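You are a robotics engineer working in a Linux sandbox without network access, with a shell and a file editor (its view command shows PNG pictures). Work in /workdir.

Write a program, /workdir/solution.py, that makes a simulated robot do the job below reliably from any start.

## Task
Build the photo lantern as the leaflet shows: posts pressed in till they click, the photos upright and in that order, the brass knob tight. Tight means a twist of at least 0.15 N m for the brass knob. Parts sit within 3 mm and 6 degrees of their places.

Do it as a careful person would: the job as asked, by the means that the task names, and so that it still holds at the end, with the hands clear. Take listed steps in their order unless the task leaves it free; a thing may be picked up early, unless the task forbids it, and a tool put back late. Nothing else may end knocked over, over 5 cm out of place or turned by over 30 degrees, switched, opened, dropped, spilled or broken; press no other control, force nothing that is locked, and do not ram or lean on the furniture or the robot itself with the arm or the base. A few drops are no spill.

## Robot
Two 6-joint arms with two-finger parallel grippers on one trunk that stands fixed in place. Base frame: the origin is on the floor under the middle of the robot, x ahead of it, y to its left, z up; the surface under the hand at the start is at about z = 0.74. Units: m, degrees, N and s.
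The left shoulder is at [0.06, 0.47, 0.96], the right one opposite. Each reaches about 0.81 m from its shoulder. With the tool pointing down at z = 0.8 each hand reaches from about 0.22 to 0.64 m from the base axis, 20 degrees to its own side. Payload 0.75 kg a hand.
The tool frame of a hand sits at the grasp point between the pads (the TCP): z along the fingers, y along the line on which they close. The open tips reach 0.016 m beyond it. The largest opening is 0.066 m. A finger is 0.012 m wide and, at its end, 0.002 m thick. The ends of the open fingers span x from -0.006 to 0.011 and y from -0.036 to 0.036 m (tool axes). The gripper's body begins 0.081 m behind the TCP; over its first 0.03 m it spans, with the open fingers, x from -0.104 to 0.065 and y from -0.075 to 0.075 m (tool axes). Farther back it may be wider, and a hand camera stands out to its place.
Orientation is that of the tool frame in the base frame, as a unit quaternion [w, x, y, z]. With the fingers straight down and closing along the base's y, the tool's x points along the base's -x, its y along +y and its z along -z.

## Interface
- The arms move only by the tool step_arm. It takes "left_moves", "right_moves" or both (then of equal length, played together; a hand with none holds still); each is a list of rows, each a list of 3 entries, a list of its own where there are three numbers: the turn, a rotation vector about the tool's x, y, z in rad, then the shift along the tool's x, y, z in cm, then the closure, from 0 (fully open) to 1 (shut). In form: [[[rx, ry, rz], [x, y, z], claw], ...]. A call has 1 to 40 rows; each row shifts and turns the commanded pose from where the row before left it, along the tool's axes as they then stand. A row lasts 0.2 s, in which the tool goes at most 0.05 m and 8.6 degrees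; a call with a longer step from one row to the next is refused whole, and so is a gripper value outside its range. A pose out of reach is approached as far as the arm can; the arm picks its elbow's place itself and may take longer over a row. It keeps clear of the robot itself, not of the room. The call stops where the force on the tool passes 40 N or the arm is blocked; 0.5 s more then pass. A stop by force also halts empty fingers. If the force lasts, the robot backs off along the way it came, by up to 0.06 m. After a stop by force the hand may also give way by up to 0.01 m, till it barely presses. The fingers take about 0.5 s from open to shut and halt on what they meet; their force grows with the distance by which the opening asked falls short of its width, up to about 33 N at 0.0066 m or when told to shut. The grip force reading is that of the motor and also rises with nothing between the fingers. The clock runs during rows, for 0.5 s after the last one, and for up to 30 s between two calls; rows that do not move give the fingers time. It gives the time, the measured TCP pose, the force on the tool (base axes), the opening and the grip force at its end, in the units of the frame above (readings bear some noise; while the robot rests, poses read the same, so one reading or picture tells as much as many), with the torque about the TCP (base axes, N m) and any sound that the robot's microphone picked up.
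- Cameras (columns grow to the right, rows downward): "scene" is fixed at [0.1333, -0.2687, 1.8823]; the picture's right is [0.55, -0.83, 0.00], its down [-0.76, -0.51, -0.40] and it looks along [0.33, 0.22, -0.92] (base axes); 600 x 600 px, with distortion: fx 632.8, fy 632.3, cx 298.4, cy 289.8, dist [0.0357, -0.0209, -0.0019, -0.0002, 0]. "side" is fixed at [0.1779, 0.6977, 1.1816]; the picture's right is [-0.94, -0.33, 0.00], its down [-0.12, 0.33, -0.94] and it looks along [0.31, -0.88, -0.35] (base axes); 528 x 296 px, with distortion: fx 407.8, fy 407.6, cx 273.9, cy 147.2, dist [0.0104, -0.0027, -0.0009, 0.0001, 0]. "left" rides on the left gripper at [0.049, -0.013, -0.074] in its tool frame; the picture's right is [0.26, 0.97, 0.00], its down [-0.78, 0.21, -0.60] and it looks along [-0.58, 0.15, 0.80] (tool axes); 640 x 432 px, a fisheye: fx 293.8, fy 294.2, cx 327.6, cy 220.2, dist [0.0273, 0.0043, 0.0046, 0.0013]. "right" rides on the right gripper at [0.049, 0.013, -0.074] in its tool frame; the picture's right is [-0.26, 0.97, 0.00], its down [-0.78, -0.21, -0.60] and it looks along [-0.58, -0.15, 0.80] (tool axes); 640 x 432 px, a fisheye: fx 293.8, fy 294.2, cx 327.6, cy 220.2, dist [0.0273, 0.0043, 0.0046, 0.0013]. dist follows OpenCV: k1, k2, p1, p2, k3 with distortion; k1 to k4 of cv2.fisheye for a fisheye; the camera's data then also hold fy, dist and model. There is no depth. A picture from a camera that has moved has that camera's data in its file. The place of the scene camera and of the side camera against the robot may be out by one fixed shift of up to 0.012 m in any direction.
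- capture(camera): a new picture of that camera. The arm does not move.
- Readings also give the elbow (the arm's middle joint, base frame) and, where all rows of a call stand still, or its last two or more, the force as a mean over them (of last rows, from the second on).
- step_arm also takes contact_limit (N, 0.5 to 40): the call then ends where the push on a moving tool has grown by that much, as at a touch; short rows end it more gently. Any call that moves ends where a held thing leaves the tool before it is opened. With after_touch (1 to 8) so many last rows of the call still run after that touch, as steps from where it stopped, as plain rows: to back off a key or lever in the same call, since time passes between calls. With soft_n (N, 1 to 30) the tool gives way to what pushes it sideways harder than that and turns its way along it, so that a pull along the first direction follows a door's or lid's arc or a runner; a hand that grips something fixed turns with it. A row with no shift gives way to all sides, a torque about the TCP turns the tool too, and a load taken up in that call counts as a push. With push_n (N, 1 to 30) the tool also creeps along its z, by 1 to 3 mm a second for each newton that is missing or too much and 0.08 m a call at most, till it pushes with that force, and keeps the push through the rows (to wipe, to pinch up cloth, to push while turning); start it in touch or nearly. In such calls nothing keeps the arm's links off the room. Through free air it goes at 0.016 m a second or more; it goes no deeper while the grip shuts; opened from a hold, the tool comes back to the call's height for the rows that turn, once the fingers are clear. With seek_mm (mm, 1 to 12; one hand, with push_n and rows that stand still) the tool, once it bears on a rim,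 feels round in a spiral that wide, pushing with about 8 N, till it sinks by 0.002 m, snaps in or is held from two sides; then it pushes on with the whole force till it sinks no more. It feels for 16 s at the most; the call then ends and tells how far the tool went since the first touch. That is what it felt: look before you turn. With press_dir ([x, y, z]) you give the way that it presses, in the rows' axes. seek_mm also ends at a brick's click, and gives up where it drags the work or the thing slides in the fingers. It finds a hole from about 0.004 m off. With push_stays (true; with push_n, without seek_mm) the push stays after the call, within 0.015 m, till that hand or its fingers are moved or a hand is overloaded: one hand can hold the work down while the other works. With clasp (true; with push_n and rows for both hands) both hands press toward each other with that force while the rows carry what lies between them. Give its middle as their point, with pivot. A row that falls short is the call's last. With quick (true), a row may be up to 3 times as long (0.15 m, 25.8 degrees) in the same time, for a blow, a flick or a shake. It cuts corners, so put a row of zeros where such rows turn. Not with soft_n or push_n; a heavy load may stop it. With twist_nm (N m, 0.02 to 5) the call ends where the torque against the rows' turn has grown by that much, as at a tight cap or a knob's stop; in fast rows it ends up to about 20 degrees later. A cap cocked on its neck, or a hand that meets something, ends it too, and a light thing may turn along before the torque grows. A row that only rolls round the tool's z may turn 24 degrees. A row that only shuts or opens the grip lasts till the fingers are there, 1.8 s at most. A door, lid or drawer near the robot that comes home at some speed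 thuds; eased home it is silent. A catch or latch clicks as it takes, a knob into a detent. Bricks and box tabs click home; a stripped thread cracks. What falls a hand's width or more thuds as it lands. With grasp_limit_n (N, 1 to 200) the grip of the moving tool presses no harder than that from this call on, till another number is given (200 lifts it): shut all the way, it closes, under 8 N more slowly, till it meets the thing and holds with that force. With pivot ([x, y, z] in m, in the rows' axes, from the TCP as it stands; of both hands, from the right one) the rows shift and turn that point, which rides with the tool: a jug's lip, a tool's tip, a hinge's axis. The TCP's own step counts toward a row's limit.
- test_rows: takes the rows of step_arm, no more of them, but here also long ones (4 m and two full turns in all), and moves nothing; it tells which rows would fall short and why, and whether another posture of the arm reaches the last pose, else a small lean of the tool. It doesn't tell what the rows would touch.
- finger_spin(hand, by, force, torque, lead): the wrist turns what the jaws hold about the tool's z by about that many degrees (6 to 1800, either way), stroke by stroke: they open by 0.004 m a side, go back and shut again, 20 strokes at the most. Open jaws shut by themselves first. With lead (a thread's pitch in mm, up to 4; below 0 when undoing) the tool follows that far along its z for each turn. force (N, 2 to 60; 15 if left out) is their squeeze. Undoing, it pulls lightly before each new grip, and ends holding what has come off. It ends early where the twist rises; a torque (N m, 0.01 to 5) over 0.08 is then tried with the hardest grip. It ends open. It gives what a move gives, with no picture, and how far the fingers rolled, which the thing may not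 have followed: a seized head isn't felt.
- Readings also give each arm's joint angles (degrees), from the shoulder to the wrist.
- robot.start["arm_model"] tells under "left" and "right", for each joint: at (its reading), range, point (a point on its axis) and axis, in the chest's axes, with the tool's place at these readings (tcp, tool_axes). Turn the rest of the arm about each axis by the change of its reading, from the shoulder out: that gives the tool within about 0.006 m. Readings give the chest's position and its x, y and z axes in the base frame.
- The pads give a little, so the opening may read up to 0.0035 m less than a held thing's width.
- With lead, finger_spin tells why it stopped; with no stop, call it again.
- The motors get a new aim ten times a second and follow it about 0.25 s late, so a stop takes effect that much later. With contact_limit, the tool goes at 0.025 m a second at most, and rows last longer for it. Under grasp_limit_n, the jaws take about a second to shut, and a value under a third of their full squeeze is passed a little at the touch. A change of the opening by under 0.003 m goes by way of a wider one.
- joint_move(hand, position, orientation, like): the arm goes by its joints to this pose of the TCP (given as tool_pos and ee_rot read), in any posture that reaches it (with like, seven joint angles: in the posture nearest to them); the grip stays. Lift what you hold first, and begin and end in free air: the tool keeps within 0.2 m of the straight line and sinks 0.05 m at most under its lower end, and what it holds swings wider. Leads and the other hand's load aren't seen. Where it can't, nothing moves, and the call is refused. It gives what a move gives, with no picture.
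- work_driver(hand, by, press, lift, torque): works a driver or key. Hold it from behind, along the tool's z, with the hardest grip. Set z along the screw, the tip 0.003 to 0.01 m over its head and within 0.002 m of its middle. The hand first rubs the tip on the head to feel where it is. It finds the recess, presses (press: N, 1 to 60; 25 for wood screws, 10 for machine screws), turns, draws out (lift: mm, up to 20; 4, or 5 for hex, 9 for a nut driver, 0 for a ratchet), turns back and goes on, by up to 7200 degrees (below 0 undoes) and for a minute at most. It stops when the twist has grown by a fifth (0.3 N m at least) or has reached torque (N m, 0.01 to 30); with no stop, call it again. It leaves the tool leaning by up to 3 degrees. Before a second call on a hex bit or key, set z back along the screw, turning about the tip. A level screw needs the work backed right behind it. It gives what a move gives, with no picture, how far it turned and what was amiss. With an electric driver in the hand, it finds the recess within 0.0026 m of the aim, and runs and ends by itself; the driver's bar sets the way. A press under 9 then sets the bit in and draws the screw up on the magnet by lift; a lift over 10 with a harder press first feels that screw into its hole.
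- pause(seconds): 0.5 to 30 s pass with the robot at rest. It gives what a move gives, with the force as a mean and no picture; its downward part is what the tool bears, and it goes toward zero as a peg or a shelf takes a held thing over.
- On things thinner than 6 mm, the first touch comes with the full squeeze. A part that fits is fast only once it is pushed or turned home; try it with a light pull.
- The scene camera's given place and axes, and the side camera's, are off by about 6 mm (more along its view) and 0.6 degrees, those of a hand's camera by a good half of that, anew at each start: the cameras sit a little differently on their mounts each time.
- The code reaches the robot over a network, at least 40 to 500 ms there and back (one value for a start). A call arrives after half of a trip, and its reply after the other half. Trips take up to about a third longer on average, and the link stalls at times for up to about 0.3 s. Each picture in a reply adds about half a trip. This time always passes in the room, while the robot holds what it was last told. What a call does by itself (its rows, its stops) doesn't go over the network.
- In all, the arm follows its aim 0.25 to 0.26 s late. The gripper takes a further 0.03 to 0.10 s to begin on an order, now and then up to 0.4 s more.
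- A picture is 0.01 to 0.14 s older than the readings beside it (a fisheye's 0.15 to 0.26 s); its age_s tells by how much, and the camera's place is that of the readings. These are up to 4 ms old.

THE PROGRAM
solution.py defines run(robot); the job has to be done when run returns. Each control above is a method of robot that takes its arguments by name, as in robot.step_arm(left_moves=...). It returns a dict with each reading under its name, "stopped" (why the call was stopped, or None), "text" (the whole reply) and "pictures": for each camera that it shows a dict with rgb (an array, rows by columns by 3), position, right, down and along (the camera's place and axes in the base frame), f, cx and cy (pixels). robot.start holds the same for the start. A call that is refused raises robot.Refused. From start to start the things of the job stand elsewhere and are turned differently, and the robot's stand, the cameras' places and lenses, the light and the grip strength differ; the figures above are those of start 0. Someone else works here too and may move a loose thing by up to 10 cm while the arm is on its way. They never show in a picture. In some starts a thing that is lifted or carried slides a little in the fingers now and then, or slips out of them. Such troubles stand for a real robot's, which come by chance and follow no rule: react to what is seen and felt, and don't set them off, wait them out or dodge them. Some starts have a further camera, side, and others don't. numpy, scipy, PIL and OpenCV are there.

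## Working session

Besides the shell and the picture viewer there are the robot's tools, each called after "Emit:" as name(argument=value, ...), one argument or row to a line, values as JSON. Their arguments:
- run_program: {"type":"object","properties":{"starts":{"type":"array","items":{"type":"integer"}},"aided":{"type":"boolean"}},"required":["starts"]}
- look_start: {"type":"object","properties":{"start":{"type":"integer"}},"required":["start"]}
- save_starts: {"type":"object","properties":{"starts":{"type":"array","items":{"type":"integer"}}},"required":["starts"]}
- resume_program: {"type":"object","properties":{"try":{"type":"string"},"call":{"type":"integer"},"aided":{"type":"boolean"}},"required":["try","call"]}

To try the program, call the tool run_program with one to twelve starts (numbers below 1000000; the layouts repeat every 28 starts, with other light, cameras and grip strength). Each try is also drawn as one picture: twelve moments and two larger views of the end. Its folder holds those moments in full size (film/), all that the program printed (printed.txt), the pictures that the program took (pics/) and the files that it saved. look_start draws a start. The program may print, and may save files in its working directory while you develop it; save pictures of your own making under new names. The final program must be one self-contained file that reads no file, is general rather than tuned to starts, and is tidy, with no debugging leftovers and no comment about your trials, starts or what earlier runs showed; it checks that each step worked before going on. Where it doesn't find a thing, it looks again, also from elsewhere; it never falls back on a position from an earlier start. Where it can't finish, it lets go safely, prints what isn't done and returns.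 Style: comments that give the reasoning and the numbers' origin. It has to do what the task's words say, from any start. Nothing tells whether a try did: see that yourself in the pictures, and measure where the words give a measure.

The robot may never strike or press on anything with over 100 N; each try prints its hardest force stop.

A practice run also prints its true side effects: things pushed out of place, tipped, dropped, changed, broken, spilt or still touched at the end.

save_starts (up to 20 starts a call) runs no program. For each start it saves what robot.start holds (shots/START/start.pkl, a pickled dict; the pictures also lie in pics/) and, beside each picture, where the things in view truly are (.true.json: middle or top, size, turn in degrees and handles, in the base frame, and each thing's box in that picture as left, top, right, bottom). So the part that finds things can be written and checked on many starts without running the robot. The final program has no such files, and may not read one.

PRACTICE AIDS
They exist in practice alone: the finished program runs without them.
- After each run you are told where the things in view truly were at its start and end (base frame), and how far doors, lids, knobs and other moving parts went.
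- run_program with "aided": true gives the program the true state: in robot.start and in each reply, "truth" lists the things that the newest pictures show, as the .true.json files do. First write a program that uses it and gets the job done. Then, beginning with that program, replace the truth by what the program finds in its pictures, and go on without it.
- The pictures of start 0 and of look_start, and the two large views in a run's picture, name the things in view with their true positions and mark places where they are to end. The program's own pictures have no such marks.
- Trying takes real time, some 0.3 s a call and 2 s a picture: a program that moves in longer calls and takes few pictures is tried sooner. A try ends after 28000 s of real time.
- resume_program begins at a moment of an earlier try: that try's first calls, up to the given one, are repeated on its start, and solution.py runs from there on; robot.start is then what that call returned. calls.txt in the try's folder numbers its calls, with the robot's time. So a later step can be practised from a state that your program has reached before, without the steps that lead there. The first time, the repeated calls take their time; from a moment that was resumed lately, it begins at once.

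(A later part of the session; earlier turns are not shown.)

```bash
cd /workdir && ls && wc -l src/* && cat build.py && cat src/80_steps.py
```

```text
build.py
dev
pics
runs
shots
solution.py
src
start0
tmp
    87 src/10_geometry.py
   163 src/20_shape.py
   178 src/30_parts.py
   101 src/35_kit.py
   313 src/40_vision.py
   174 src/45_finder.py
   256 src/50_arm.py
   218 src/60_bench.py
   232 src/70_plan.py
   359 src/80_steps.py
  2081 total
import glob,sys,re
s=''.join(open(f).read() for f in sorted(glob.glob('/workdir/src/*.py')))
mode=sys.argv[1] if len(sys.argv)>1 else 'final'
if mode!='final':
    s+='\n\nAIDED = %s\n'%(mode=='aided')+open('/workdir/dev/hook.py').read()+''.join(open(f).read() for f in sys.argv[2:])
else:
    s=re.sub(r'(?m)^ *(note|note_fit|state)\(.*\n','',s)
    s=s.replace('ok = arm.settle','arm.settle').replace('reply = arm.glide','arm.glide')
open('/workdir/solution.py','w').write(s)
print(len(s.split('\n')),'lines')


# ---------------------------------------------------------------------------
# Handling parts
# ---------------------------------------------------------------------------

TOUCH = 22  # N; above all that the joints' friction shows in the force reading
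FEEL = 6.5  # N; above what it shows while the hand sinks slowly
# Where to aim when a part doesn't go in: at the seen place first, then round it by about the error of sight.
AIMS = [np.zeros(3)] * 3 + [MM * point for radius in (0.8, 1.4) for point in ring(radius, 0, sides=5)]


class Handler(Planner):
    def reach_for(self, part, arm, grasp, width):
        """Brings the open fingers round the part, looking at it on the way."""
        self.park(self.other(arm))
        before = [other.lost for other in self.parts]
        self.travel(arm, part.pose @ grasp @ pose(-part.approach * Z), width)
        self.look(arm, part.carrier or part)
        if part is self.base and before != [other.lost for other in self.parts]:
            raise Trouble("something has been moved, perhaps into the base's way")
        arm.settle(part.pose @ grasp @ pose(-part.approach * Z), TIP, 2 * MM, 5 * MM, 2 * DEG, 4)
        arm.glide(shifted(part.pose @ grasp, 3 * MM * Z), contact_limit=TOUCH)
        self.look(arm, part.carrier or part)
        arm.settle(part.pose @ grasp, TIP, 0.8 * MM, 1 * MM)

    @staticmethod
    def close_on(part, arm):
        arm.set_width(0)
        note("   width", arm.width)
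        if not arm.grips(part):
            part.lost = not part.carrier
            raise Trouble(f"the fingers didn't close on the {part.name}")

    def take(self, part, arm, grasp):
        note("TAKE", part.name, arm and (arm.side, round(180 - tilt_of(grasp) / DEG)), self.robot.n)
        self.reach_for(part, arm, grasp, opening(part))
        self.close_on(part, arm)
        arm.load, arm.grip, arm.clicked = part, inverse(arm.tool) @ part.pose, False
        part.cov = spread(1, 1.5)  # closing fingers shift it a little
        if norm(self.off_seat(part)[:2]) > 20 * MM:
            part.source = part.pose

    def lift(self, arm):
        """Draws the held part straight out of its hole, slot or seat."""
        part = arm.load
        out = part.pose[:3, 2] if tilt_of(part.pose) < 5 * DEG else Z
        arm.glide(shifted(arm.tool, self.lift_for(part) * out), 5 * MM)
        self.look(arm)

    @staticmethod
    def sink(arm, place, to, push):
        """Lowers the held part to a height over a place. Returns whether it got there with less than that push (N).

        The force reads about 2 N on the way down, and 2 to 4 N more for each millimetre that the hand stays behind.
        """
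        asked = height = arm.load.pose[2, 3] - place[2, 3]
        while height > to and not (arm.clicked and arm.load.name == "post"):
            asked = min(asked, height) - np.clip(height - max(to, 0) - 4 * MM, 3 * MM, 15 * MM)
            reply = arm.glide(shifted(place, asked * Z) @ inverse(arm.grip), GENTLE, free=False)
            height = arm.load.pose[2, 3] - place[2, 3]
            state("sink %.1f" % (asked / MM), arm, place, reply)
            behind = (height - asked) / MM
            if np.clip(arm.force[2], behind, 5 * behind) > push:
                return False
        return True

    def bring(self, arm, goal, entry, clear):
        """Carries the held part over its goal (a stand-in) and feels it in. Returns how far it may drop."""
        part = arm.load
        cost, way, drop = self.best_end(arm, part, inverse(arm.grip), goal.pose, clear)
        note("BRING", part.name, round(cost, 2), drop)
        if cost == np.inf:
            raise Trouble(f"the {part.name} can't be brought there as it is held")
        goal.own = goal.own @ way

        def over(height, aside=0):
            """The tool's pose for that height, and the part's foot in the tool's frame."""
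            return shifted(goal.pose, height * Z + aside) @ inverse(arm.grip), carry(arm.grip, part.shape.box[0][2] * Z)

        self.travel(arm, over(clear)[0])
        self.look(arm, goal.carrier)
        if arm.strain(over(entry)[0]) == np.inf:
            raise Trouble(f"the {part.name} has turned in the fingers")
        arm.settle(*over(clear), 2 * MM, 5 * MM, 2 * DEG, 6)
        for aside in AIMS:
            arm.glide(over(entry + 4 * MM, aside)[0], 5 * MM)
            if not entry:
                return drop
            self.look(arm, goal.carrier)
            ok = arm.settle(*over(entry + 2 * MM, aside), 0.5 * MM, 1 * MM, 0.6 * DEG)
            state("settled %s" % ok, arm, goal.pose)
            if part is self.knob:  # its thread carries it till it is turned
                return drop
            if self.sink(arm, shifted(goal.pose, aside), max(entry - 5 * MM, 0.4 * entry), FEEL):
                return drop
        self.base.lost = True  # a wide part hides the lantern
        raise Trouble(f"the {part.name} doesn't go in")

    @staticmethod
    def release(part, arm):
        arm.load = None
        arm.relax()
        arm.set_width(part.width + LOOSE)
        arm.glide(arm.tool @ pose(-part.approach * Z))

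    def put_down(self, arm, place):
        """On the board or table, or back into the rack or a stand."""
        part = arm.load
        slotted = part not in self.strewn and tilt_of(place) < 10 * DEG
        goal = part.at(place)
        self.bring(arm, goal, TENON * MM * slotted, LIFT)
        self.sink(arm, goal.pose, -8 * MM, FEEL)
        if part.pose[2, 3] > place[2, 3] + 7 * MM:
            raise Trouble(f"something is under the {part.name}")
        arm.load, part.pose = None, pose((*part.pose[:2, 3], place[2, 3]), goal.pose[:3, :3])
        part.cov = loosely(place) / 4 + part.stir
        self.release(part, arm)
        self.look(arm, part)

    def put_aside(self, part, path):
        """Moves the part to a handier place, off the base's path. Returns whether there is one."""
        place = self.best_place(part, path)
        if place is not None:
            note("MOVE", part.name, (part.pose[:3, 3] / MM).round(), (place[:3, 3] / MM).round())
            arm, grasp = self.choose(part, self.takes(part) + self.ends(part, place))
            self.take(part, arm, grasp)
            self.lift(arm)
            self.put_down(arm, place)
        return place is not None

    def free_hands(self):
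        """After trouble: puts back what a hand still holds, and takes the hands out from between things."""
        for arm in self.arms:
            arm.call("pause", seconds=0.5)
            part = arm.load
            if part and part is not self.base:
                if arm.grips(part):
                    self.lift(arm)
                    self.put_down(arm, part.source)
                    continue
                # It has slipped out. If it didn't fall back or into its seat, it has to be searched for.
                arm.load, part.lost = None, True
                part.pose = min(part.source, self.base.pose @ part.seat, key=lambda at: norm(gap(at, part.pose)[:3]))
            if arm.claw == 1:
                arm.load = None
                arm.set_width(arm.width + LOOSE)
            if self.room(arm, arm.tool, arm.width, q=arm.q) < 15 * MM:
                arm.glide(arm.tool @ pose(-45 * MM * Z))
        self.level_base()

    def level_base(self):
        if not self.base.lost:
            self.base.pose = upright(*self.base.pose[:2, 3], BOARD_Z, yaw_of(self.base.pose))
            self.base.cov = loosely(self.base.pose) / 16


# ---------------------------------------------------------------------------
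# The leaflet's steps
# ---------------------------------------------------------------------------

ROLL = 140 * DEG   # the wrist rolls this far either way in a stroke on the knob
PITCH = 1 * MM     # of the stud's thread
TIGHT = 0.25       # N m as read: the 0.15 asked for, the wrist's friction of 0.04, and a margin
ATTEMPTS = 6


class Builder(Handler):
    def place_base(self):
        """Slides the base, which is too heavy to carry by one side, to where both hands can work on it."""
        path, blockers = self.plan_slide()
        for part in blockers:
            if not self.put_aside(part, path):
                raise Trouble(f"the {part.name} is in the base's way")
        if norm(gap(path[-1], path[0])) > MM:
            self.slide(path)
        cost, first_side = self.photo_cost(self.base.pose, self.takes_when_due(self.photos))
        if cost == np.inf:
            raise Trouble("the base isn't within reach of both hands")
        # The corners farthest from the arm come first, so that the hand never reaches over a post.
        arm = min(self.arms, key=lambda arm: norm(arm.shoulder - self.posts[0].middle))
        corners = np.array(square(CORNER, BASE_TOP)) * MM
        self.give_seats(corners[np.argsort(-norm(carry(self.base.pose, corners) - arm.shoulder))], first_side)
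        for part in self.strewn:  # a part close to the base may be out of reach once the lantern has grown
            with self.when_due(part, self.base.pose):
                later, ends = self.takes(part), self.ends(part)
            if min(routes(later, ends)) > routes(self.takes(part), ends)[1] + 1:
                self.put_aside(part, [self.base.pose])

    def slide(self, path):
        arm, grasp = self.sliding_grasp(path)
        self.take(self.base, arm, grasp)
        arm.glide(path[len(path) // 2] @ inverse(arm.grip), 5 * MM, free=False)
        lead, most = np.zeros(6), np.array([20 * MM, 20 * MM, 0, 0, 0, 8 * DEG])
        for _ in range(4):  # the soft arm trails its command under the drag, so the command has to lead
            arm.glide(nudged(path[-1], lead) @ inverse(arm.grip), 5 * MM, rest=1, free=False)
            self.base.cov = loosely(path[-1]) / 2 + STANDING
            self.look(arm)
            miss = gap(path[-1], self.base.pose)
            note("   slid", miss[:3] / MM, miss[3:] / DEG, arm.force)
            if norm(miss[:2]) < 4 * MM and abs(miss[5]) < 2 * DEG:
                break
            lead = np.clip(lead + miss, -most, most)
        arm.load = None
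        self.level_base()
        self.release(self.base, arm)
        self.look(arm, self.base)

    def fit(self, part):
        takes, ends = self.takes(part), self.ends(part)
        for _ in range(2 * (part in self.strewn)):
            if np.argmin(routes(takes, ends)) and self.put_aside(part, [self.base.pose]):
                takes = self.takes(part)
        arm, grasp = self.choose(part, takes + ends)
        note("PART", part.name, round((takes + ends).min(), 2))
        self.take(part, arm, grasp)
        self.lift(arm)
        goal = part.at(part.seat)
        goal.carrier = self.base
        drop = self.bring(arm, goal, part.entry, part.clear)
        if part in self.posts:
            self.press_home(arm, goal)
        elif part is self.knob:
            self.start_thread(arm, goal)
        else:
            self.set_in(arm, goal, drop)

    def build_in(self, part, height=0.0):
        for arm in self.arms:
            arm.load = None
        part.carrier, part.own, part.lost = self.base, shifted(part.seat, height * Z), False

    def press_home(self, arm, goal):
        post = arm.load
        self.sink(arm, goal.pose, -8 * MM, 25)  # it clicks at about 12 N
        if not arm.clicked:
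            raise Trouble("the post didn't click")
        self.build_in(post)
        self.release(post, arm)

    def set_in(self, arm, goal, drop):
        """Lowers the part till it rests, and sees that it is home, before and after letting go."""
        part = arm.load
        for push in (FEEL, 2 * FEEL, 3 * FEEL):
            if self.sink(arm, goal.pose, drop or -8 * MM, push) and not drop:
                self.base.lost = True
                raise Trouble(f"nothing carries the {part.name}")
            arm.relax()
            self.look(arm, self.base)
            if self.off_seat(part)[2] < drop + 2.5 * MM:
                break
        else:
            raise Trouble(f"the {part.name} sticks")
        arm.load, part.pose, part.cov = None, goal.pose, spread((1, 1, 1 + drop / MM / 2), 1)
        self.release(part, arm)
        self.look(arm, part)
        top = part.shape.box[1][2] * Z  # what the camera sees best
        off = carry(part.pose, top) - carry(goal.pose, top)
        note("RELEASED", off / MM, round(tilt_of(part.pose) / DEG, 1))
        if norm(off[:2]) > 3.5 * MM or off[2] > 2.5 * MM or tilt_of(part.pose) > 3.5 * DEG:
            raise Trouble(f"the {part.name} isn't in its seat")
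        self.build_in(part)

    # -- The knob. The fingertips are 4 mm off the tool's axis, so the hand circles round the stud as it rolls.

    def rolled(self, arm, grasp, roll, press=0.0):
        """The tool's pose at the knob with the wrist at that roll."""
        at = shifted(self.knob.pose, -press * Z)
        return at @ upright(0, 0, 0, arm.solve(at @ grasp)[0][5] - roll) @ grasp

    def roll_to(self, arm, grasp, end, press=0.0, **options):
        rolls = np.linspace(arm.q[5], end, int(abs(end - arm.q[5]) / (8 * DEG)) + 2)[1:]
        arm.play([arm.solve(self.rolled(arm, grasp, roll, press))[0] for roll in rolls], free=not press, **options)

    def stroke(self, arm, grasp):
        """Turns the knob clockwise as far as the wrist goes. Returns whether it has come tight."""
        start, snug = arm.q[5], False
        try:
            self.roll_to(arm, grasp, ROLL, 1.5 * MM, twist_nm=0.11)
        except Trouble as stop:
            snug = "torque grew" in str(stop)
            if not snug:
                raise
        height = self.off_seat(self.knob)[2] - PITCH * (arm.q[5] - start) / (2 * np.pi)
        self.build_in(self.knob, max(height, 0))
        note("   #%d stroke" % self.robot.n, round(height / MM, 1), round(arm.q[5] / DEG), snug, arm.torque, arm.force)
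        twists = [0, 0]
        # Once snug, the twist grows by about 0.004 N m a degree.
        while snug and min(twists[-2:]) < TIGHT - 0.01 and len(twists) < 18 and arm.q[5] < ROLL + 20 * DEG:
            self.roll_to(arm, grasp, arm.q[5] + 5 * DEG, 0.5 * MM, rest=3)
            twists.append(arm.torque[2])
        note("   twists", twists[2:], round(arm.q[5] / DEG))
        return min(twists[-2:]) >= TIGHT - 0.01

    def start_thread(self, arm, goal):
        """Sets the knob on the stud with the wrist wound back, so that the thread has caught when the fingers open."""
        knob, grasp = self.knob, inverse(arm.grip)
        self.roll_to(arm, grasp, -ROLL)
        self.look(arm, self.base)
        place, grasp = upright(*goal.pose[:3, 3], yaw_of(knob.pose)), inverse(arm.grip)
        ok = arm.settle(shifted(place, (knob.entry + 2 * MM) * Z) @ grasp, arm.grip[:3, 3], 0.5 * MM, 1 * MM, 0.6 * DEG, 16)
        state("settled %s" % ok, arm, place)
        self.sink(arm, place, knob.entry / 2, FEEL)
        self.build_in(knob, knob.entry)
        self.stroke(arm, grasp)
        self.release(knob, arm)

    def tighten(self):
        knob, grasp, width = self.knob, self.knob.holds[0].tool, self.knob.width + 12 * MM
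        arm, _ = self.choose(knob, self.ends(knob))
        self.reach_for(knob, arm, inverse(knob.pose) @ self.rolled(arm, grasp, -ROLL), width)
        for _ in range(12):  # its 6 mm of thread take eight strokes
            self.close_on(knob, arm)
            self.tight = self.stroke(arm, grasp)
            if self.tight:
                return self.release(knob, arm)
            arm.relax()
            arm.set_width(width)
            self.roll_to(arm, grasp, -ROLL)
            self.look(arm, self.base)
            arm.settle(self.rolled(arm, grasp, -ROLL), TIP, 1 * MM, 1.5 * MM, tries=4)
        raise Trouble("the knob doesn't come tight")

    # -- The whole job

    def persist(self, name, step, done):
        """Tries a step till it is done. Each new try begins with empty hands and a search for what is lost."""
        for attempt in range(ATTEMPTS):
            try:
                if attempt:
                    self.free_hands()
                if step != self.survey and any(part.lost for part in self.parts):
                    self.search()
                if not done():
                    step()
                return True
            except (Trouble, self.robot.Refused) as trouble:
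                note("TROUBLE", self.robot.n, name, trouble)
                print(f"{name}: {trouble}")
        return False

    def build(self):
        self.tight = False
        steps = [("find the kit", self.survey, bool), ("bring the base within reach", self.place_base, bool)]
        steps += [(f"fit the {part.name}", functools.partial(self.fit, part), lambda part=part: part.carrier)
                  for part in self.parts[1:]]
        steps.append(("tighten the knob", self.tighten, lambda: self.tight))
        while steps and self.persist(*steps[0]):
            steps.pop(0)
        if steps:
            with contextlib.suppress(Trouble):
                self.free_hands()
        for arm in self.arms:
            self.park(arm)
        print("Not done: " + ", ".join(name for name, *_ in steps) if steps else "The lantern is built.")


def run(robot):
    Builder(robot).build()
```

```bash
cd /workdir && cat src/50_arm.py src/60_bench.py
```

```text
# ---------------------------------------------------------------------------
# One arm: its kinematics, its joints' friction, and how far it truly is from its readings
# ---------------------------------------------------------------------------

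# Links (m) and the upper arm's bend, from robot.start["arm_model"].
UPPER_ARM, FOREARM, HAND, BEND = 0.3059, 0.300, 0.1997, 11.23 * DEG
STRETCH = 0.603  # shoulder to wrist at most, which leaves the elbow bent by 11 degrees
# The joints' ranges less a margin. The wrist stays bent, so that its two rolls never line up.
LOWEST = np.array([-120, -85, 20, -150, 10, -168]) * DEG
HIGHEST = np.array([120, 66, 165, 150, 120, 168]) * DEG
# A joint moves only once its command leads it by its sag plus or minus its friction (measured by
# moving to and fro). The sag is per metre of level distance from the joint to the tool.
SAG = np.array([0, 2.8, 1.2, 2, 2, 0]) * DEG
FRICTION = np.array([0.14, 1.18, 0.41, 0.08, 0.22, 0.1]) * DEG
# The tool wanders by 0.4 mm while it moves in rows up to this long, and by three times as much in rows of 30 mm.
GENTLE = 5 * MM
WANDER = spread(0.4, 0.1)
OPEN = 0.066
MARGINAL = 10  # the cost of what can only just be done; ordinary costs are about 1
LOCAL = slice(-6, None)  # the error terms that hold only near the present posture


class Trouble(Exception):
    """A step didn't go as planned."""


class Arm:
    def __init__(self, robot, side):
        self.robot, self.side = robot, side
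        start = robot.start
        self.shoulder = np.add(start["chest position"], start["arm_model"][side]["point"][1])
        self.signs = np.array([-1, 1, 1, -1, 1, -1] if side == "left" else [1] * 6)
        self.claw, self.clicked = 0.0, False
        self.load = self.grip = None  # the thing in the fingers and its pose in the tool's frame
        self.friction = FRICTION
        count = self.error_terms(HIGHEST).shape[1]
        self.errors, self.doubt = np.zeros(count), np.eye(count)
        self.read(start)
        self.aim = self.balanced(self.q)  # the joint angles of the commanded pose, as far as they are known
        self.looked_from = self.q
        self.mount = inverse(self.reading) @ camera_pose(start["pictures"][side])

    # -- Kinematics

    def chain(self, q):
        """The poses of upper arm, forearm and tool, and the tool's Jacobian."""
        waist = turn(q[0] * Z)
        upper = pose(self.shoulder, waist @ turn((q[1] + BEND) * Y))
        fore = pose(carry(upper, UPPER_ARM * Z), waist @ turn((q[1] + q[2]) * Y))
        wrist, rolled = carry(fore, FOREARM * Z), fore[:3, :3] @ turn(q[3] * Z)
        axes = rolled @ turn(q[4] * Y) @ turn(q[5] * Z)
        tool = pose(wrist + HAND * axes[:, 2], axes)
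        about = np.array([Z, waist[:, 1], waist[:, 1], fore[:3, 2], rolled[:, 1], axes[:, 2]])
        levers = tool[:3, 3] - np.array([self.shoulder, self.shoulder, fore[:3, 3], wrist, wrist, wrist])
        return upper, fore, tool, np.c_[np.cross(about, levers), about].T

    def joints_for(self, reading):
        """The joint angles for a pose as read (stretched at most to STRETCH), and the stretch it asks."""
        to = carry(reading, -HAND * Z) - self.shoulder
        length = np.clip(norm(to), 0.1, STRETCH)
        elbow = np.arccos((length ** 2 - UPPER_ARM ** 2 - FOREARM ** 2) / (2 * UPPER_ARM * FOREARM))
        shoulder = np.arccos(to[2] / norm(to)) - np.arctan2(FOREARM * np.sin(elbow), UPPER_ARM + FOREARM * np.cos(elbow))
        waist = np.arctan2(to[1], to[0])
        rest = (turn(waist * Z) @ turn((shoulder + elbow) * Y)).T @ reading[:3, :3]
        return np.array([waist, shoulder - BEND, elbow + BEND, np.arctan2(rest[1, 2], rest[0, 2]),
                         tilt_of(rest), np.arctan2(rest[2, 1], -rest[2, 0])]), norm(to)

    def error_terms(self, q):
        """How each unknown error, at its usual size, takes the true tool away from the read one."""
        _, _, tool, jacobian = self.chain(q)
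        zeros = jacobian * np.array([0.7, 0.7, 0.7, 2.5, 2.5, 2.5]) * DEG    # the joints' zero marks
        bending = -jacobian[:, 1:5] * jacobian[2, 1:5] * 2 * DEG             # links that give under their weight
        hand = both(tool[:3, :3]) @ spread(5, 1) ** 0.5                      # the hand on its flange
        stand = np.c_[np.eye(6)[:, :3] * (13 * MM, 13 * MM, 2 * MM),         # the shoulder against the board
                      np.r_[np.cross(Z, tool[:3, 3] - 0.45 * X), Z] * 0.7 * DEG]
        return np.c_[zeros, bending, hand, stand, spread(0.7, 0.15) ** 0.5]

    def tool_at(self, q):
        return nudged(self.chain(q)[2], self.error_terms(q) @ self.errors)

    def solve(self, tool, rounds=3):
        """The joint angles that truly put the tool at that pose, and the stretch it asks."""
        q, stretch = self.joints_for(tool)
        for _ in range(rounds):
            q, stretch = self.joints_for(nudged(tool, -self.error_terms(q) @ self.errors))
        return q, stretch

    def strain(self, tool):
        """How awkward a pose is: about 1 near a limit, MARGINAL at it, infinite beyond."""
        if self.joints_for(tool)[1] > STRETCH + 0.05:
            return np.inf
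        q, stretch = self.solve(tool, 1)
        spare = np.minimum(q - LOWEST, HIGHEST - q)[[1, 3, 4, 5]].min()
        if stretch > STRETCH + MM or spare < -DEG:
            return np.inf
        return (max(0, stretch - STRETCH + 0.035) / 0.03) ** 2 + max(0, 1 - spare / (20 * DEG)) ** 2 \
            + 0.04 * (q[3] ** 2 + q[5] ** 2) + MARGINAL * (stretch > STRETCH - 6 * MM or spare < 3 * DEG)

    def hand(self, tool, width, margin=-0.3 * MM):
        """The two fingers and the palm."""
        fingers = [Thing("finger", FINGERS[s], tool @ pose(s * width / 2 * Y), margin=margin) for s in FINGERS]
        return fingers + [Thing("palm", PALM, tool, margin=margin)]

    def links(self, q):
        return [Thing("link", LINK, at) for at in self.chain(q)[:2]]

    def body(self, margin=0.0):
        return self.hand(self.tool, self.width, margin) + self.links(self.q)

    # -- What the readings and the camera tell

    def read(self, reply):
        def value(name):
            return np.array(reply[f"{self.side}_{name}"])

        self.width, self.force, self.torque = float(value("width")), value("contact_force"), value("torque")
        self.reading = pose(value("tool_pos"), Rotation.from_quat(np.roll(value("ee_rot"), -1)).as_matrix())
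        # The joints read to 0.1 degrees, which is 1 mm at the hand; the pose fills in the rest.
        q = value("joint angles")[[0, 1, 3, 4, 5, 6]] * self.signs * DEG
        _, _, tool, jacobian = self.chain(q)
        weighted = jacobian.T @ np.linalg.inv(spread(0.04, 0.04))
        self.q = q + np.linalg.solve(weighted @ jacobian + np.eye(6) / (0.1 * DEG) ** 2, weighted @ gap(self.reading, tool))
        self.follow()

    def follow(self):
        self.tool = self.tool_at(self.q)
        if self.load:
            now = self.tool @ self.grip
            self.load.cov = turned_cov(self.load.cov, now[:3, :3] @ self.load.pose[:3, :3].T)
            self.load.pose = now

    def grips(self, part):
        """Whether the opening fits the part; the pads give by about 1 mm."""
        return abs(self.width + MM - part.width) < min(0.4 * part.width, 4 * MM)

    def snap(self):
        """A view from the hand's camera, and the covariance of the tool's pose in it."""
        self.call("pause", seconds=0.5)  # a picture is up to 0.26 s old
        picture = self.robot.capture(camera=self.side)["pictures"][self.side]
        fading = np.ones(len(self.errors))
        fading[LOCAL] = 0.9 * np.exp(-norm(self.q - self.looked_from) / (25 * DEG))
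        self.errors = self.errors * fading
        self.doubt = self.doubt * np.outer(fading, fading) + np.diag(1 - fading ** 2)
        self.looked_from = self.q
        self.follow()
        return View(picture, self.tool, self.mount), self.tool_cov()

    def tool_cov(self):
        terms = self.error_terms(self.q)
        return terms @ self.doubt @ terms.T

    def unsure(self):
        """About how far the tool may be from where it is thought to be."""
        return np.trace(self.tool_cov()[:3, :3]) ** 0.5

    def forget(self):
        self.doubt = 0.75 * self.doubt + 0.25 * np.eye(len(self.doubt))

    def learn(self, tool, cov):
        """A Kalman update of the errors, from the tool's pose and covariance after a fit."""
        before = self.tool_cov()
        gain = self.doubt @ self.error_terms(self.q).T @ np.linalg.inv(before)
        as_read = self.chain(self.q)[2]
        self.errors = self.errors + gain @ (gap(tool, as_read) - gap(self.tool, as_read))
        self.doubt = self.doubt + gain @ (cov - before) @ gain.T
        self.follow()

    def find_camera(self, picture):
        """The camera sits a few millimetres off its stated place: the fingers' edges tell where."""
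        view = View(picture, np.eye(4), self.mount)
        fit = view.find_self(self.hand(np.eye(4), self.width)[:2], spread(3.4, 0.25))
        self.mount = view.camera
        return fit.share()

    # -- Moving

    def call(self, name, **arguments):
        reply = getattr(self.robot, name)(**arguments)
        self.read(reply)
        self.clicked = self.clicked or "snap" in reply["text"].partition("heard")[2]
        return reply

    def balanced(self, q):
        """The command that just carries the arm's weight at these joint angles."""
        return q + SAG * self.chain(q)[3][2]

    def play(self, path, rest=0, free=True, pace=GENTLE, **options):
        """Goes through joint angles, with each joint's command led past its friction.

        In free air, a joint that ends off its goal shows that its lead was misjudged.
        In touch (free is False) it is being held back, and nothing is learnt from it.
        """
        rows, goal, sense = [], self.q, np.zeros(6)
        now = self.chain(self.aim)[2]
        for q in path:
            moves = abs(q - goal) > 0.02 * DEG
            sense, goal = np.where(moves, np.sign(q - goal), sense), np.where(moves, q, goal)
            self.aim = self.balanced(goal) + sense * self.friction
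            before, now = now, self.chain(self.aim)[2]
            rows += rows_for(inverse(before) @ now, self.claw, pace)
        rows += rows_for(np.eye(4), self.claw, pace) * rest
        for first in range(0, len(rows), 40):
            reply = self.call("step_arm", **{self.side + "_moves": rows[first:first + 40]}, **options)
            if reply["stopped"] or "out of reach" in reply["text"]:
                self.aim = self.balanced(self.q)
                raise Trouble(reply["stopped"] or "out of reach")
        if free and len(path):
            # A miss within the tool's wander is mostly chance, so only a part of it counts.
            to_joints = np.linalg.inv(self.chain(goal)[3])
            miss, wander = goal - self.q, 2 * np.diag(to_joints @ WANDER @ to_joints.T) ** 0.5
            chance = np.clip(miss, -wander, wander)
            self.aim = self.aim - miss + 0.6 * chance
            self.friction = np.clip(self.friction + 0.08 * sense * chance, FRICTION / 2, FRICTION * 2)
        return reply

    def glide(self, tool, step=8 * MM, **options):
        """Along a straight line, easing in and out."""
        change = gap(tool, self.tool)
        shares = eased(max(norm(change[:3]), 0.15 * norm(change[3:])) / step)
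        path = [self.solve(nudged(self.tool, share * change))[0] for share in shares]
        return self.play(path, pace=max(GENTLE, 1.1 * step), **options)

    def settle(self, tool, point=np.zeros(3), sideways=0.6 * MM, height=1.5 * MM, angle=0.8 * DEG, tries=8):
        """Small steps, till the point (in the tool's frame) is where that pose of the tool puts it."""
        for _ in range(tries):
            miss = gap(tool @ pose(point), self.tool @ pose(point))
            if norm(miss[:2]) < sideways and abs(miss[2]) < height and norm(miss[3:]) < angle:
                return True
            step = self.solve(tool)[0] - self.q
            self.play([self.q + np.clip(step, -3 * DEG, 3 * DEG)])
        return False

    def relax(self):
        """Brings the command back to where the hand is, so that it presses on nothing."""
        self.play([self.q], free=False)

    def set_width(self, width):
        self.claw = float(np.clip(1 - width / OPEN, 0, 1))
        self.play([], rest=2)


def rows_for(step, claw, pace):
    """Rows for step_arm that make this step, each no longer than pace and within a row's limit of 8.6 degrees."""
    about = turn_vector(step[:3, :3])
    count = int(max(norm(step[:3, 3]) / pace, norm(about) / (8.3 * DEG))) + 1
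    return [[(about / count).tolist(), (turn(-about * i / count) @ step[:3, 3] * 100 / count).tolist(), claw]
            for i in range(count)]


def eased(steps):
    """Shares of a way that is so many full steps long, with shorter steps at both ends."""
    count = int(np.ceil(steps + min(steps, 2)))
    speed = np.minimum(np.minimum(np.arange(count), np.arange(count)[::-1]) + 1, 3)
    return np.cumsum(speed) / speed.sum() if count else np.ones(1)


# ---------------------------------------------------------------------------
# The bench: where everything is, and free ways between things
# ---------------------------------------------------------------------------

ROOM = 25 * MM      # kept free round a travelling hand; the soft arm strays about half as far
LIFT = 28 * MM      # twice the depth of the rack and the stands
PARK = 0.32, 0.70, 1.03, 0  # beside the shoulder, out of the scene camera's sight of the board
# Places from which a hand overlooks the table, and its heading. y counts toward the arm's own side.
LOOKOUTS = (0.30, 0.40, 1.03, 0), (0.42, 0.33, 1.03, -90 * DEG), (0.28, 0.12, 1.05, 0), (0.46, 0.30, 1.05, 0)


class Bench(Kit):
    def __init__(self, robot):
        super().__init__()
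        self.robot = robot
        self.arms = self.right, self.left = Arm(robot, "right"), Arm(robot, "left")
        self.scene = camera_pose(robot.start["pictures"]["scene"])
        for arm in self.arms:
            arm.find_camera(robot.start["pictures"][arm.side])

    def other(self, arm):
        return self.left if arm is self.right else self.right

    def resting(self):
        return [part for part in self.parts if part not in (self.left.load, self.right.load)]

    def group(self, part):
        return [part, *(other for other in self.parts if other.carrier is part)]

    # -- Seeing

    def look(self, arm, wanted=None, again=True):
        """Takes a picture with this hand, and brings the hand's pose and the parts' up to date.

        A part that should show but doesn't is marked as lost. For the wanted one, that is trouble.
        """
        view, cov = arm.snap()
        view.riders = arm.hand(np.eye(4), arm.width, 1.2 * MM)[:2]
        things = [self.board, *(part for part in self.resting() if not (part.carrier or part).lost)]
        blinds = self.other(arm).body(3 * MM) + [part for part in self.resting() if part not in things]
        if arm.load:
            self.check_grip(view, arm, things)
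        if arm.unsure() > 2.5 * MM:
            view.find_self(things, cov, blinds)
        priors = {part: (part.pose, part.cov + part.stir) for part in things[1:] if not part.carrier}
        fit = view.fit(things, {view: (arm.tool, cov), **priors}, blinds, (8, 4, 3))
        note_fit(fit)
        if max(fit.share(), fit.share(self.board) - 0.05) < SEEN and fit.count() > ENOUGH:
            for part, (at, _) in priors.items():
                part.pose = at
            arm.forget()
            if again:
                return self.look(arm, wanted, False)
            raise Trouble(f"the {arm.side} hand's picture doesn't show what it should")
        arm.learn(view.anchor, fit.cov[view])
        for part, (at, _) in priors.items():
            group, found = self.group(part), fit
            if fit.count(*group) > ENOUGH and (part is wanted or fit.share(*group) < 0.4):
                others = [thing for thing in things if thing not in group] + blinds
                found = view.track(group, part.stir, loosely(part.pose), others)
                part.lost = found.share() < part.faint
                note_fit(found, part)
            if part.lost:
                part.pose = at
            elif fit.count(*group) > 8:
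                part.cov = found.cov[part]
        if wanted and wanted.lost:
            raise Trouble(f"the {wanted.name} isn't where it was")
        return view

    @staticmethod
    def check_grip(view, arm, things):
        """Finds the held part in the fingers. It can slide along their pads, and swing between them."""
        load, axes = arm.load, arm.tool[:3, :3]
        swing = np.r_[np.cross(axes[:, 1], load.pose[:3, 3] - carry(arm.tool, TIP)), axes[:, 1]]
        slips = np.c_[both(axes)[:, [0, 2]] * 3 * MM, swing * 4 * DEG]
        found = view.track([load], spread(0.3, 0.15), slips @ slips.T + spread(0.5, 0.5), things)
        note_fit(found, load)
        if found.share() > load.faint:
            load.cov, arm.grip = found.cov[load], inverse(arm.tool) @ load.pose
        load.pose = arm.tool @ arm.grip
        view.riders.append(load.at(arm.grip, 2 * MM))

    def scene_view(self):
        for arm in self.arms:
            self.park(arm)
        return View(self.robot.capture(camera="scene")["pictures"]["scene"], self.scene)

    def views(self, scene):
        """One view of the table after another: the scene camera's, then the hands' from several places."""
        yield scene or self.scene_view()
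        for place, arm in itertools.product(LOOKOUTS, self.arms):
            if not arm.load:
                if place not in LOOKOUTS[:2]:
                    self.park(self.other(arm))
                self.park(arm, place)
                with contextlib.suppress(Trouble):
                    yield self.look(arm)

    def search(self, scene=None, least=1):
        """Looks for all lost parts, in as many views as it takes. Returns the views."""
        found = {part: (0.0, None) for part in (self.base, *self.posts, *self.photos, *self.strewn) if part.lost}

        def accept(part, score):
            if part.lost and found[part][0] > score:
                part.pose, part.lost = found[part][1], False
                part.cov = loosely(part.pose) / 4 + part.stir

        views = []
        for view in self.views(scene):
            views.append(view)
            for part in [part for part in found if part.lost]:
                others = [self.leaflet, *(other for other in self.parts if not (other.carrier or other).lost)]
                if len(self.group(part)) > 1:
                    now = find_lantern(view, self.group(part), [self.board, *others])
                else:
                    now = find_part(view, part, self.board, others, [part.pose])
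                note("   found", part.name, round(now[0], 2), now[1] is not None and (now[1][:3, 3] / MM).round())
                found[part] = max(found[part], now, key=lambda both: both[0])
                accept(part, part.faint + 0.07)
            if not any(part.lost for part in found) and len(views) >= least:
                break
        for part in found:  # a doubtful find is tested from close by before the hand closes
            accept(part, 0.2)
        return views

    def survey(self):
        """Finds the board, which sets the frame for everything else, and then the parts."""
        stands = [pose(np.array(place) * MM) for place in RACK_PLACES]
        stands += [pose(np.array(place) * MM, turn(-3 * DEG * Y)) for place in STAND_PLACES]  # photos lean a little
        standing = self.posts + self.photos
        for part, at in zip(standing, stands):
            part.carrier, part.own, part.lost = self.board, at, False
        view = self.scene_view()
        blinds = self.left.body(10 * MM) + self.right.body(10 * MM)
        if find_board(view, self.board, standing, blinds) < 0.25:
            self.board.pose = np.eye(4)
            raise Trouble("the project board isn't in sight")
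        self.scene = view.anchor
        find_leaflet(view, self.leaflet, self.board, standing + blinds)
        for part in standing:
            part.carrier, part.own = None, part.pose
            part.cov = spread((0.4, 0.4, 0.2), 1) if part in self.posts else spread((0.5, 1, 0.2), (0.2, 1, 0.5))
        # Two views from each hand, with the wrist rolled between them, also show how the arms err.
        name_photos(self.search(view, least=5), self.photos, self.board, self.parts)

    # -- Moving

    def room(self, arm, tool, width, without=(), enough=ROOM, q=None):
        """The least distance from the hand at this pose, or from what it holds, to anything else.

        With the joint angles q, the forearm, the other arm and the board's top count too.
        """
        movers = arm.hand(tool, width) + ([arm.load.at(tool @ arm.grip)] if arm.load not in (None, *without) else [])
        obstacles = [thing for thing in (self.board, self.leaflet, *self.resting()) if thing not in without]
        least = enough
        if q is not None:
            other = self.other(arm)
            movers.append(arm.links(q)[1])
            obstacles += other.body() + ([other.load] if other.load else [])
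            least = min(least, *(carry(m.pose, m.shape.skin)[:, 2].min() - BOARD_Z for m in movers))
        for mover, obstacle in itertools.product(movers, obstacles):
            least = mover.distance(obstacle, least) if least > 0 else least
        return least

    def height(self, thing):
        """Of the thing's lowest point over the board or the table."""
        skin = carry(thing.pose, thing.shape.skin)
        return (skin[:, 2] - np.where(norm(beyond_board(self.board, skin)) < 3 * MM, BOARD_Z, TABLE_Z)).min()

    def travel(self, arm, tool, width=None):
        """Takes the hand to a pose, as high over the table as it must."""
        wide = arm.width if width is None else max(arm.width, width)
        ends = [arm.tool, tool]
        rooms = [self.room(arm, end, wide, q=arm.solve(end)[0]) for end in ends]
        best = -np.inf, None
        for rise, back in ((None, 0), (0, 0), (0.04, 0), (0.08, 0), (0.04, 0.08), (0.13, 0), (0.08, 0.16),
                           (0.13, 0.08), (0.2, 0.05), (0.27, 0.1)):
            stations = [arm.q]
            for end in ends if rise is not None else ():
                inward = (arm.shoulder - end[:3, 3]) * (1, 1, 0)
                lift = max(ends[0][2, 3], ends[1][2, 3]) + rise - end[2, 3]
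                over = shifted(end, lift * Z + back * inward / norm(inward))
                stations.append(np.clip(arm.solve(over)[0], LOWEST, HIGHEST))
            path = self.through(arm, stations + [arm.solve(tool)[0]])
            spare = 0.0
            for q in path:
                at = arm.tool_at(q)
                wanted = min(ROOM, *(r - 2 * MM + 0.15 * norm(at[:3, 3] - end[:3, 3]) for r, end in zip(rooms, ends)))
                spare = min(spare, self.room(arm, at, wide, enough=max(wanted, MM), q=q) - wanted)
                if spare < best[0]:
                    break
            if spare > best[0]:
                best = spare, path
            if spare >= 0:
                break
        note("   travel", arm.side, rise, back, round(best[0], 4), len(best[1]), np.round(rooms, 3))
        if best[0] < -ROOM / 2:
            raise Trouble("no free way")
        if width is not None:
            arm.claw = 1 - width / OPEN
        arm.play(best[1], rest=1, pace=48 * MM)

    @staticmethod
    def through(arm, stations):
        """Rows' joint angles through the stations: 30 mm or 7 degrees a row."""
        fine = np.concatenate([np.linspace(a, b, 8) for a, b in zip(stations, stations[1:])])
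        tools = [arm.chain(q)[2] for q in fine]
        steps = np.array([gap(a, b) for a, b in zip(tools[1:], tools)])
        way = np.cumsum(np.r_[0, np.maximum(norm(steps[:, :3]) / 0.03, norm(steps[:, 3:]) / (7 * DEG))])
        return np.array([np.interp(eased(way[-1]) * way[-1], way, joint) for joint in fine.T]).T

    def park(self, arm, place=PARK):
        aside = upright(*place * np.tile((1, np.sign(arm.shoulder[1])), 2)) @ pose(axes=DOWN)
        if norm(gap(aside, arm.tool)) > 0.15:
            self.travel(arm, aside)
```

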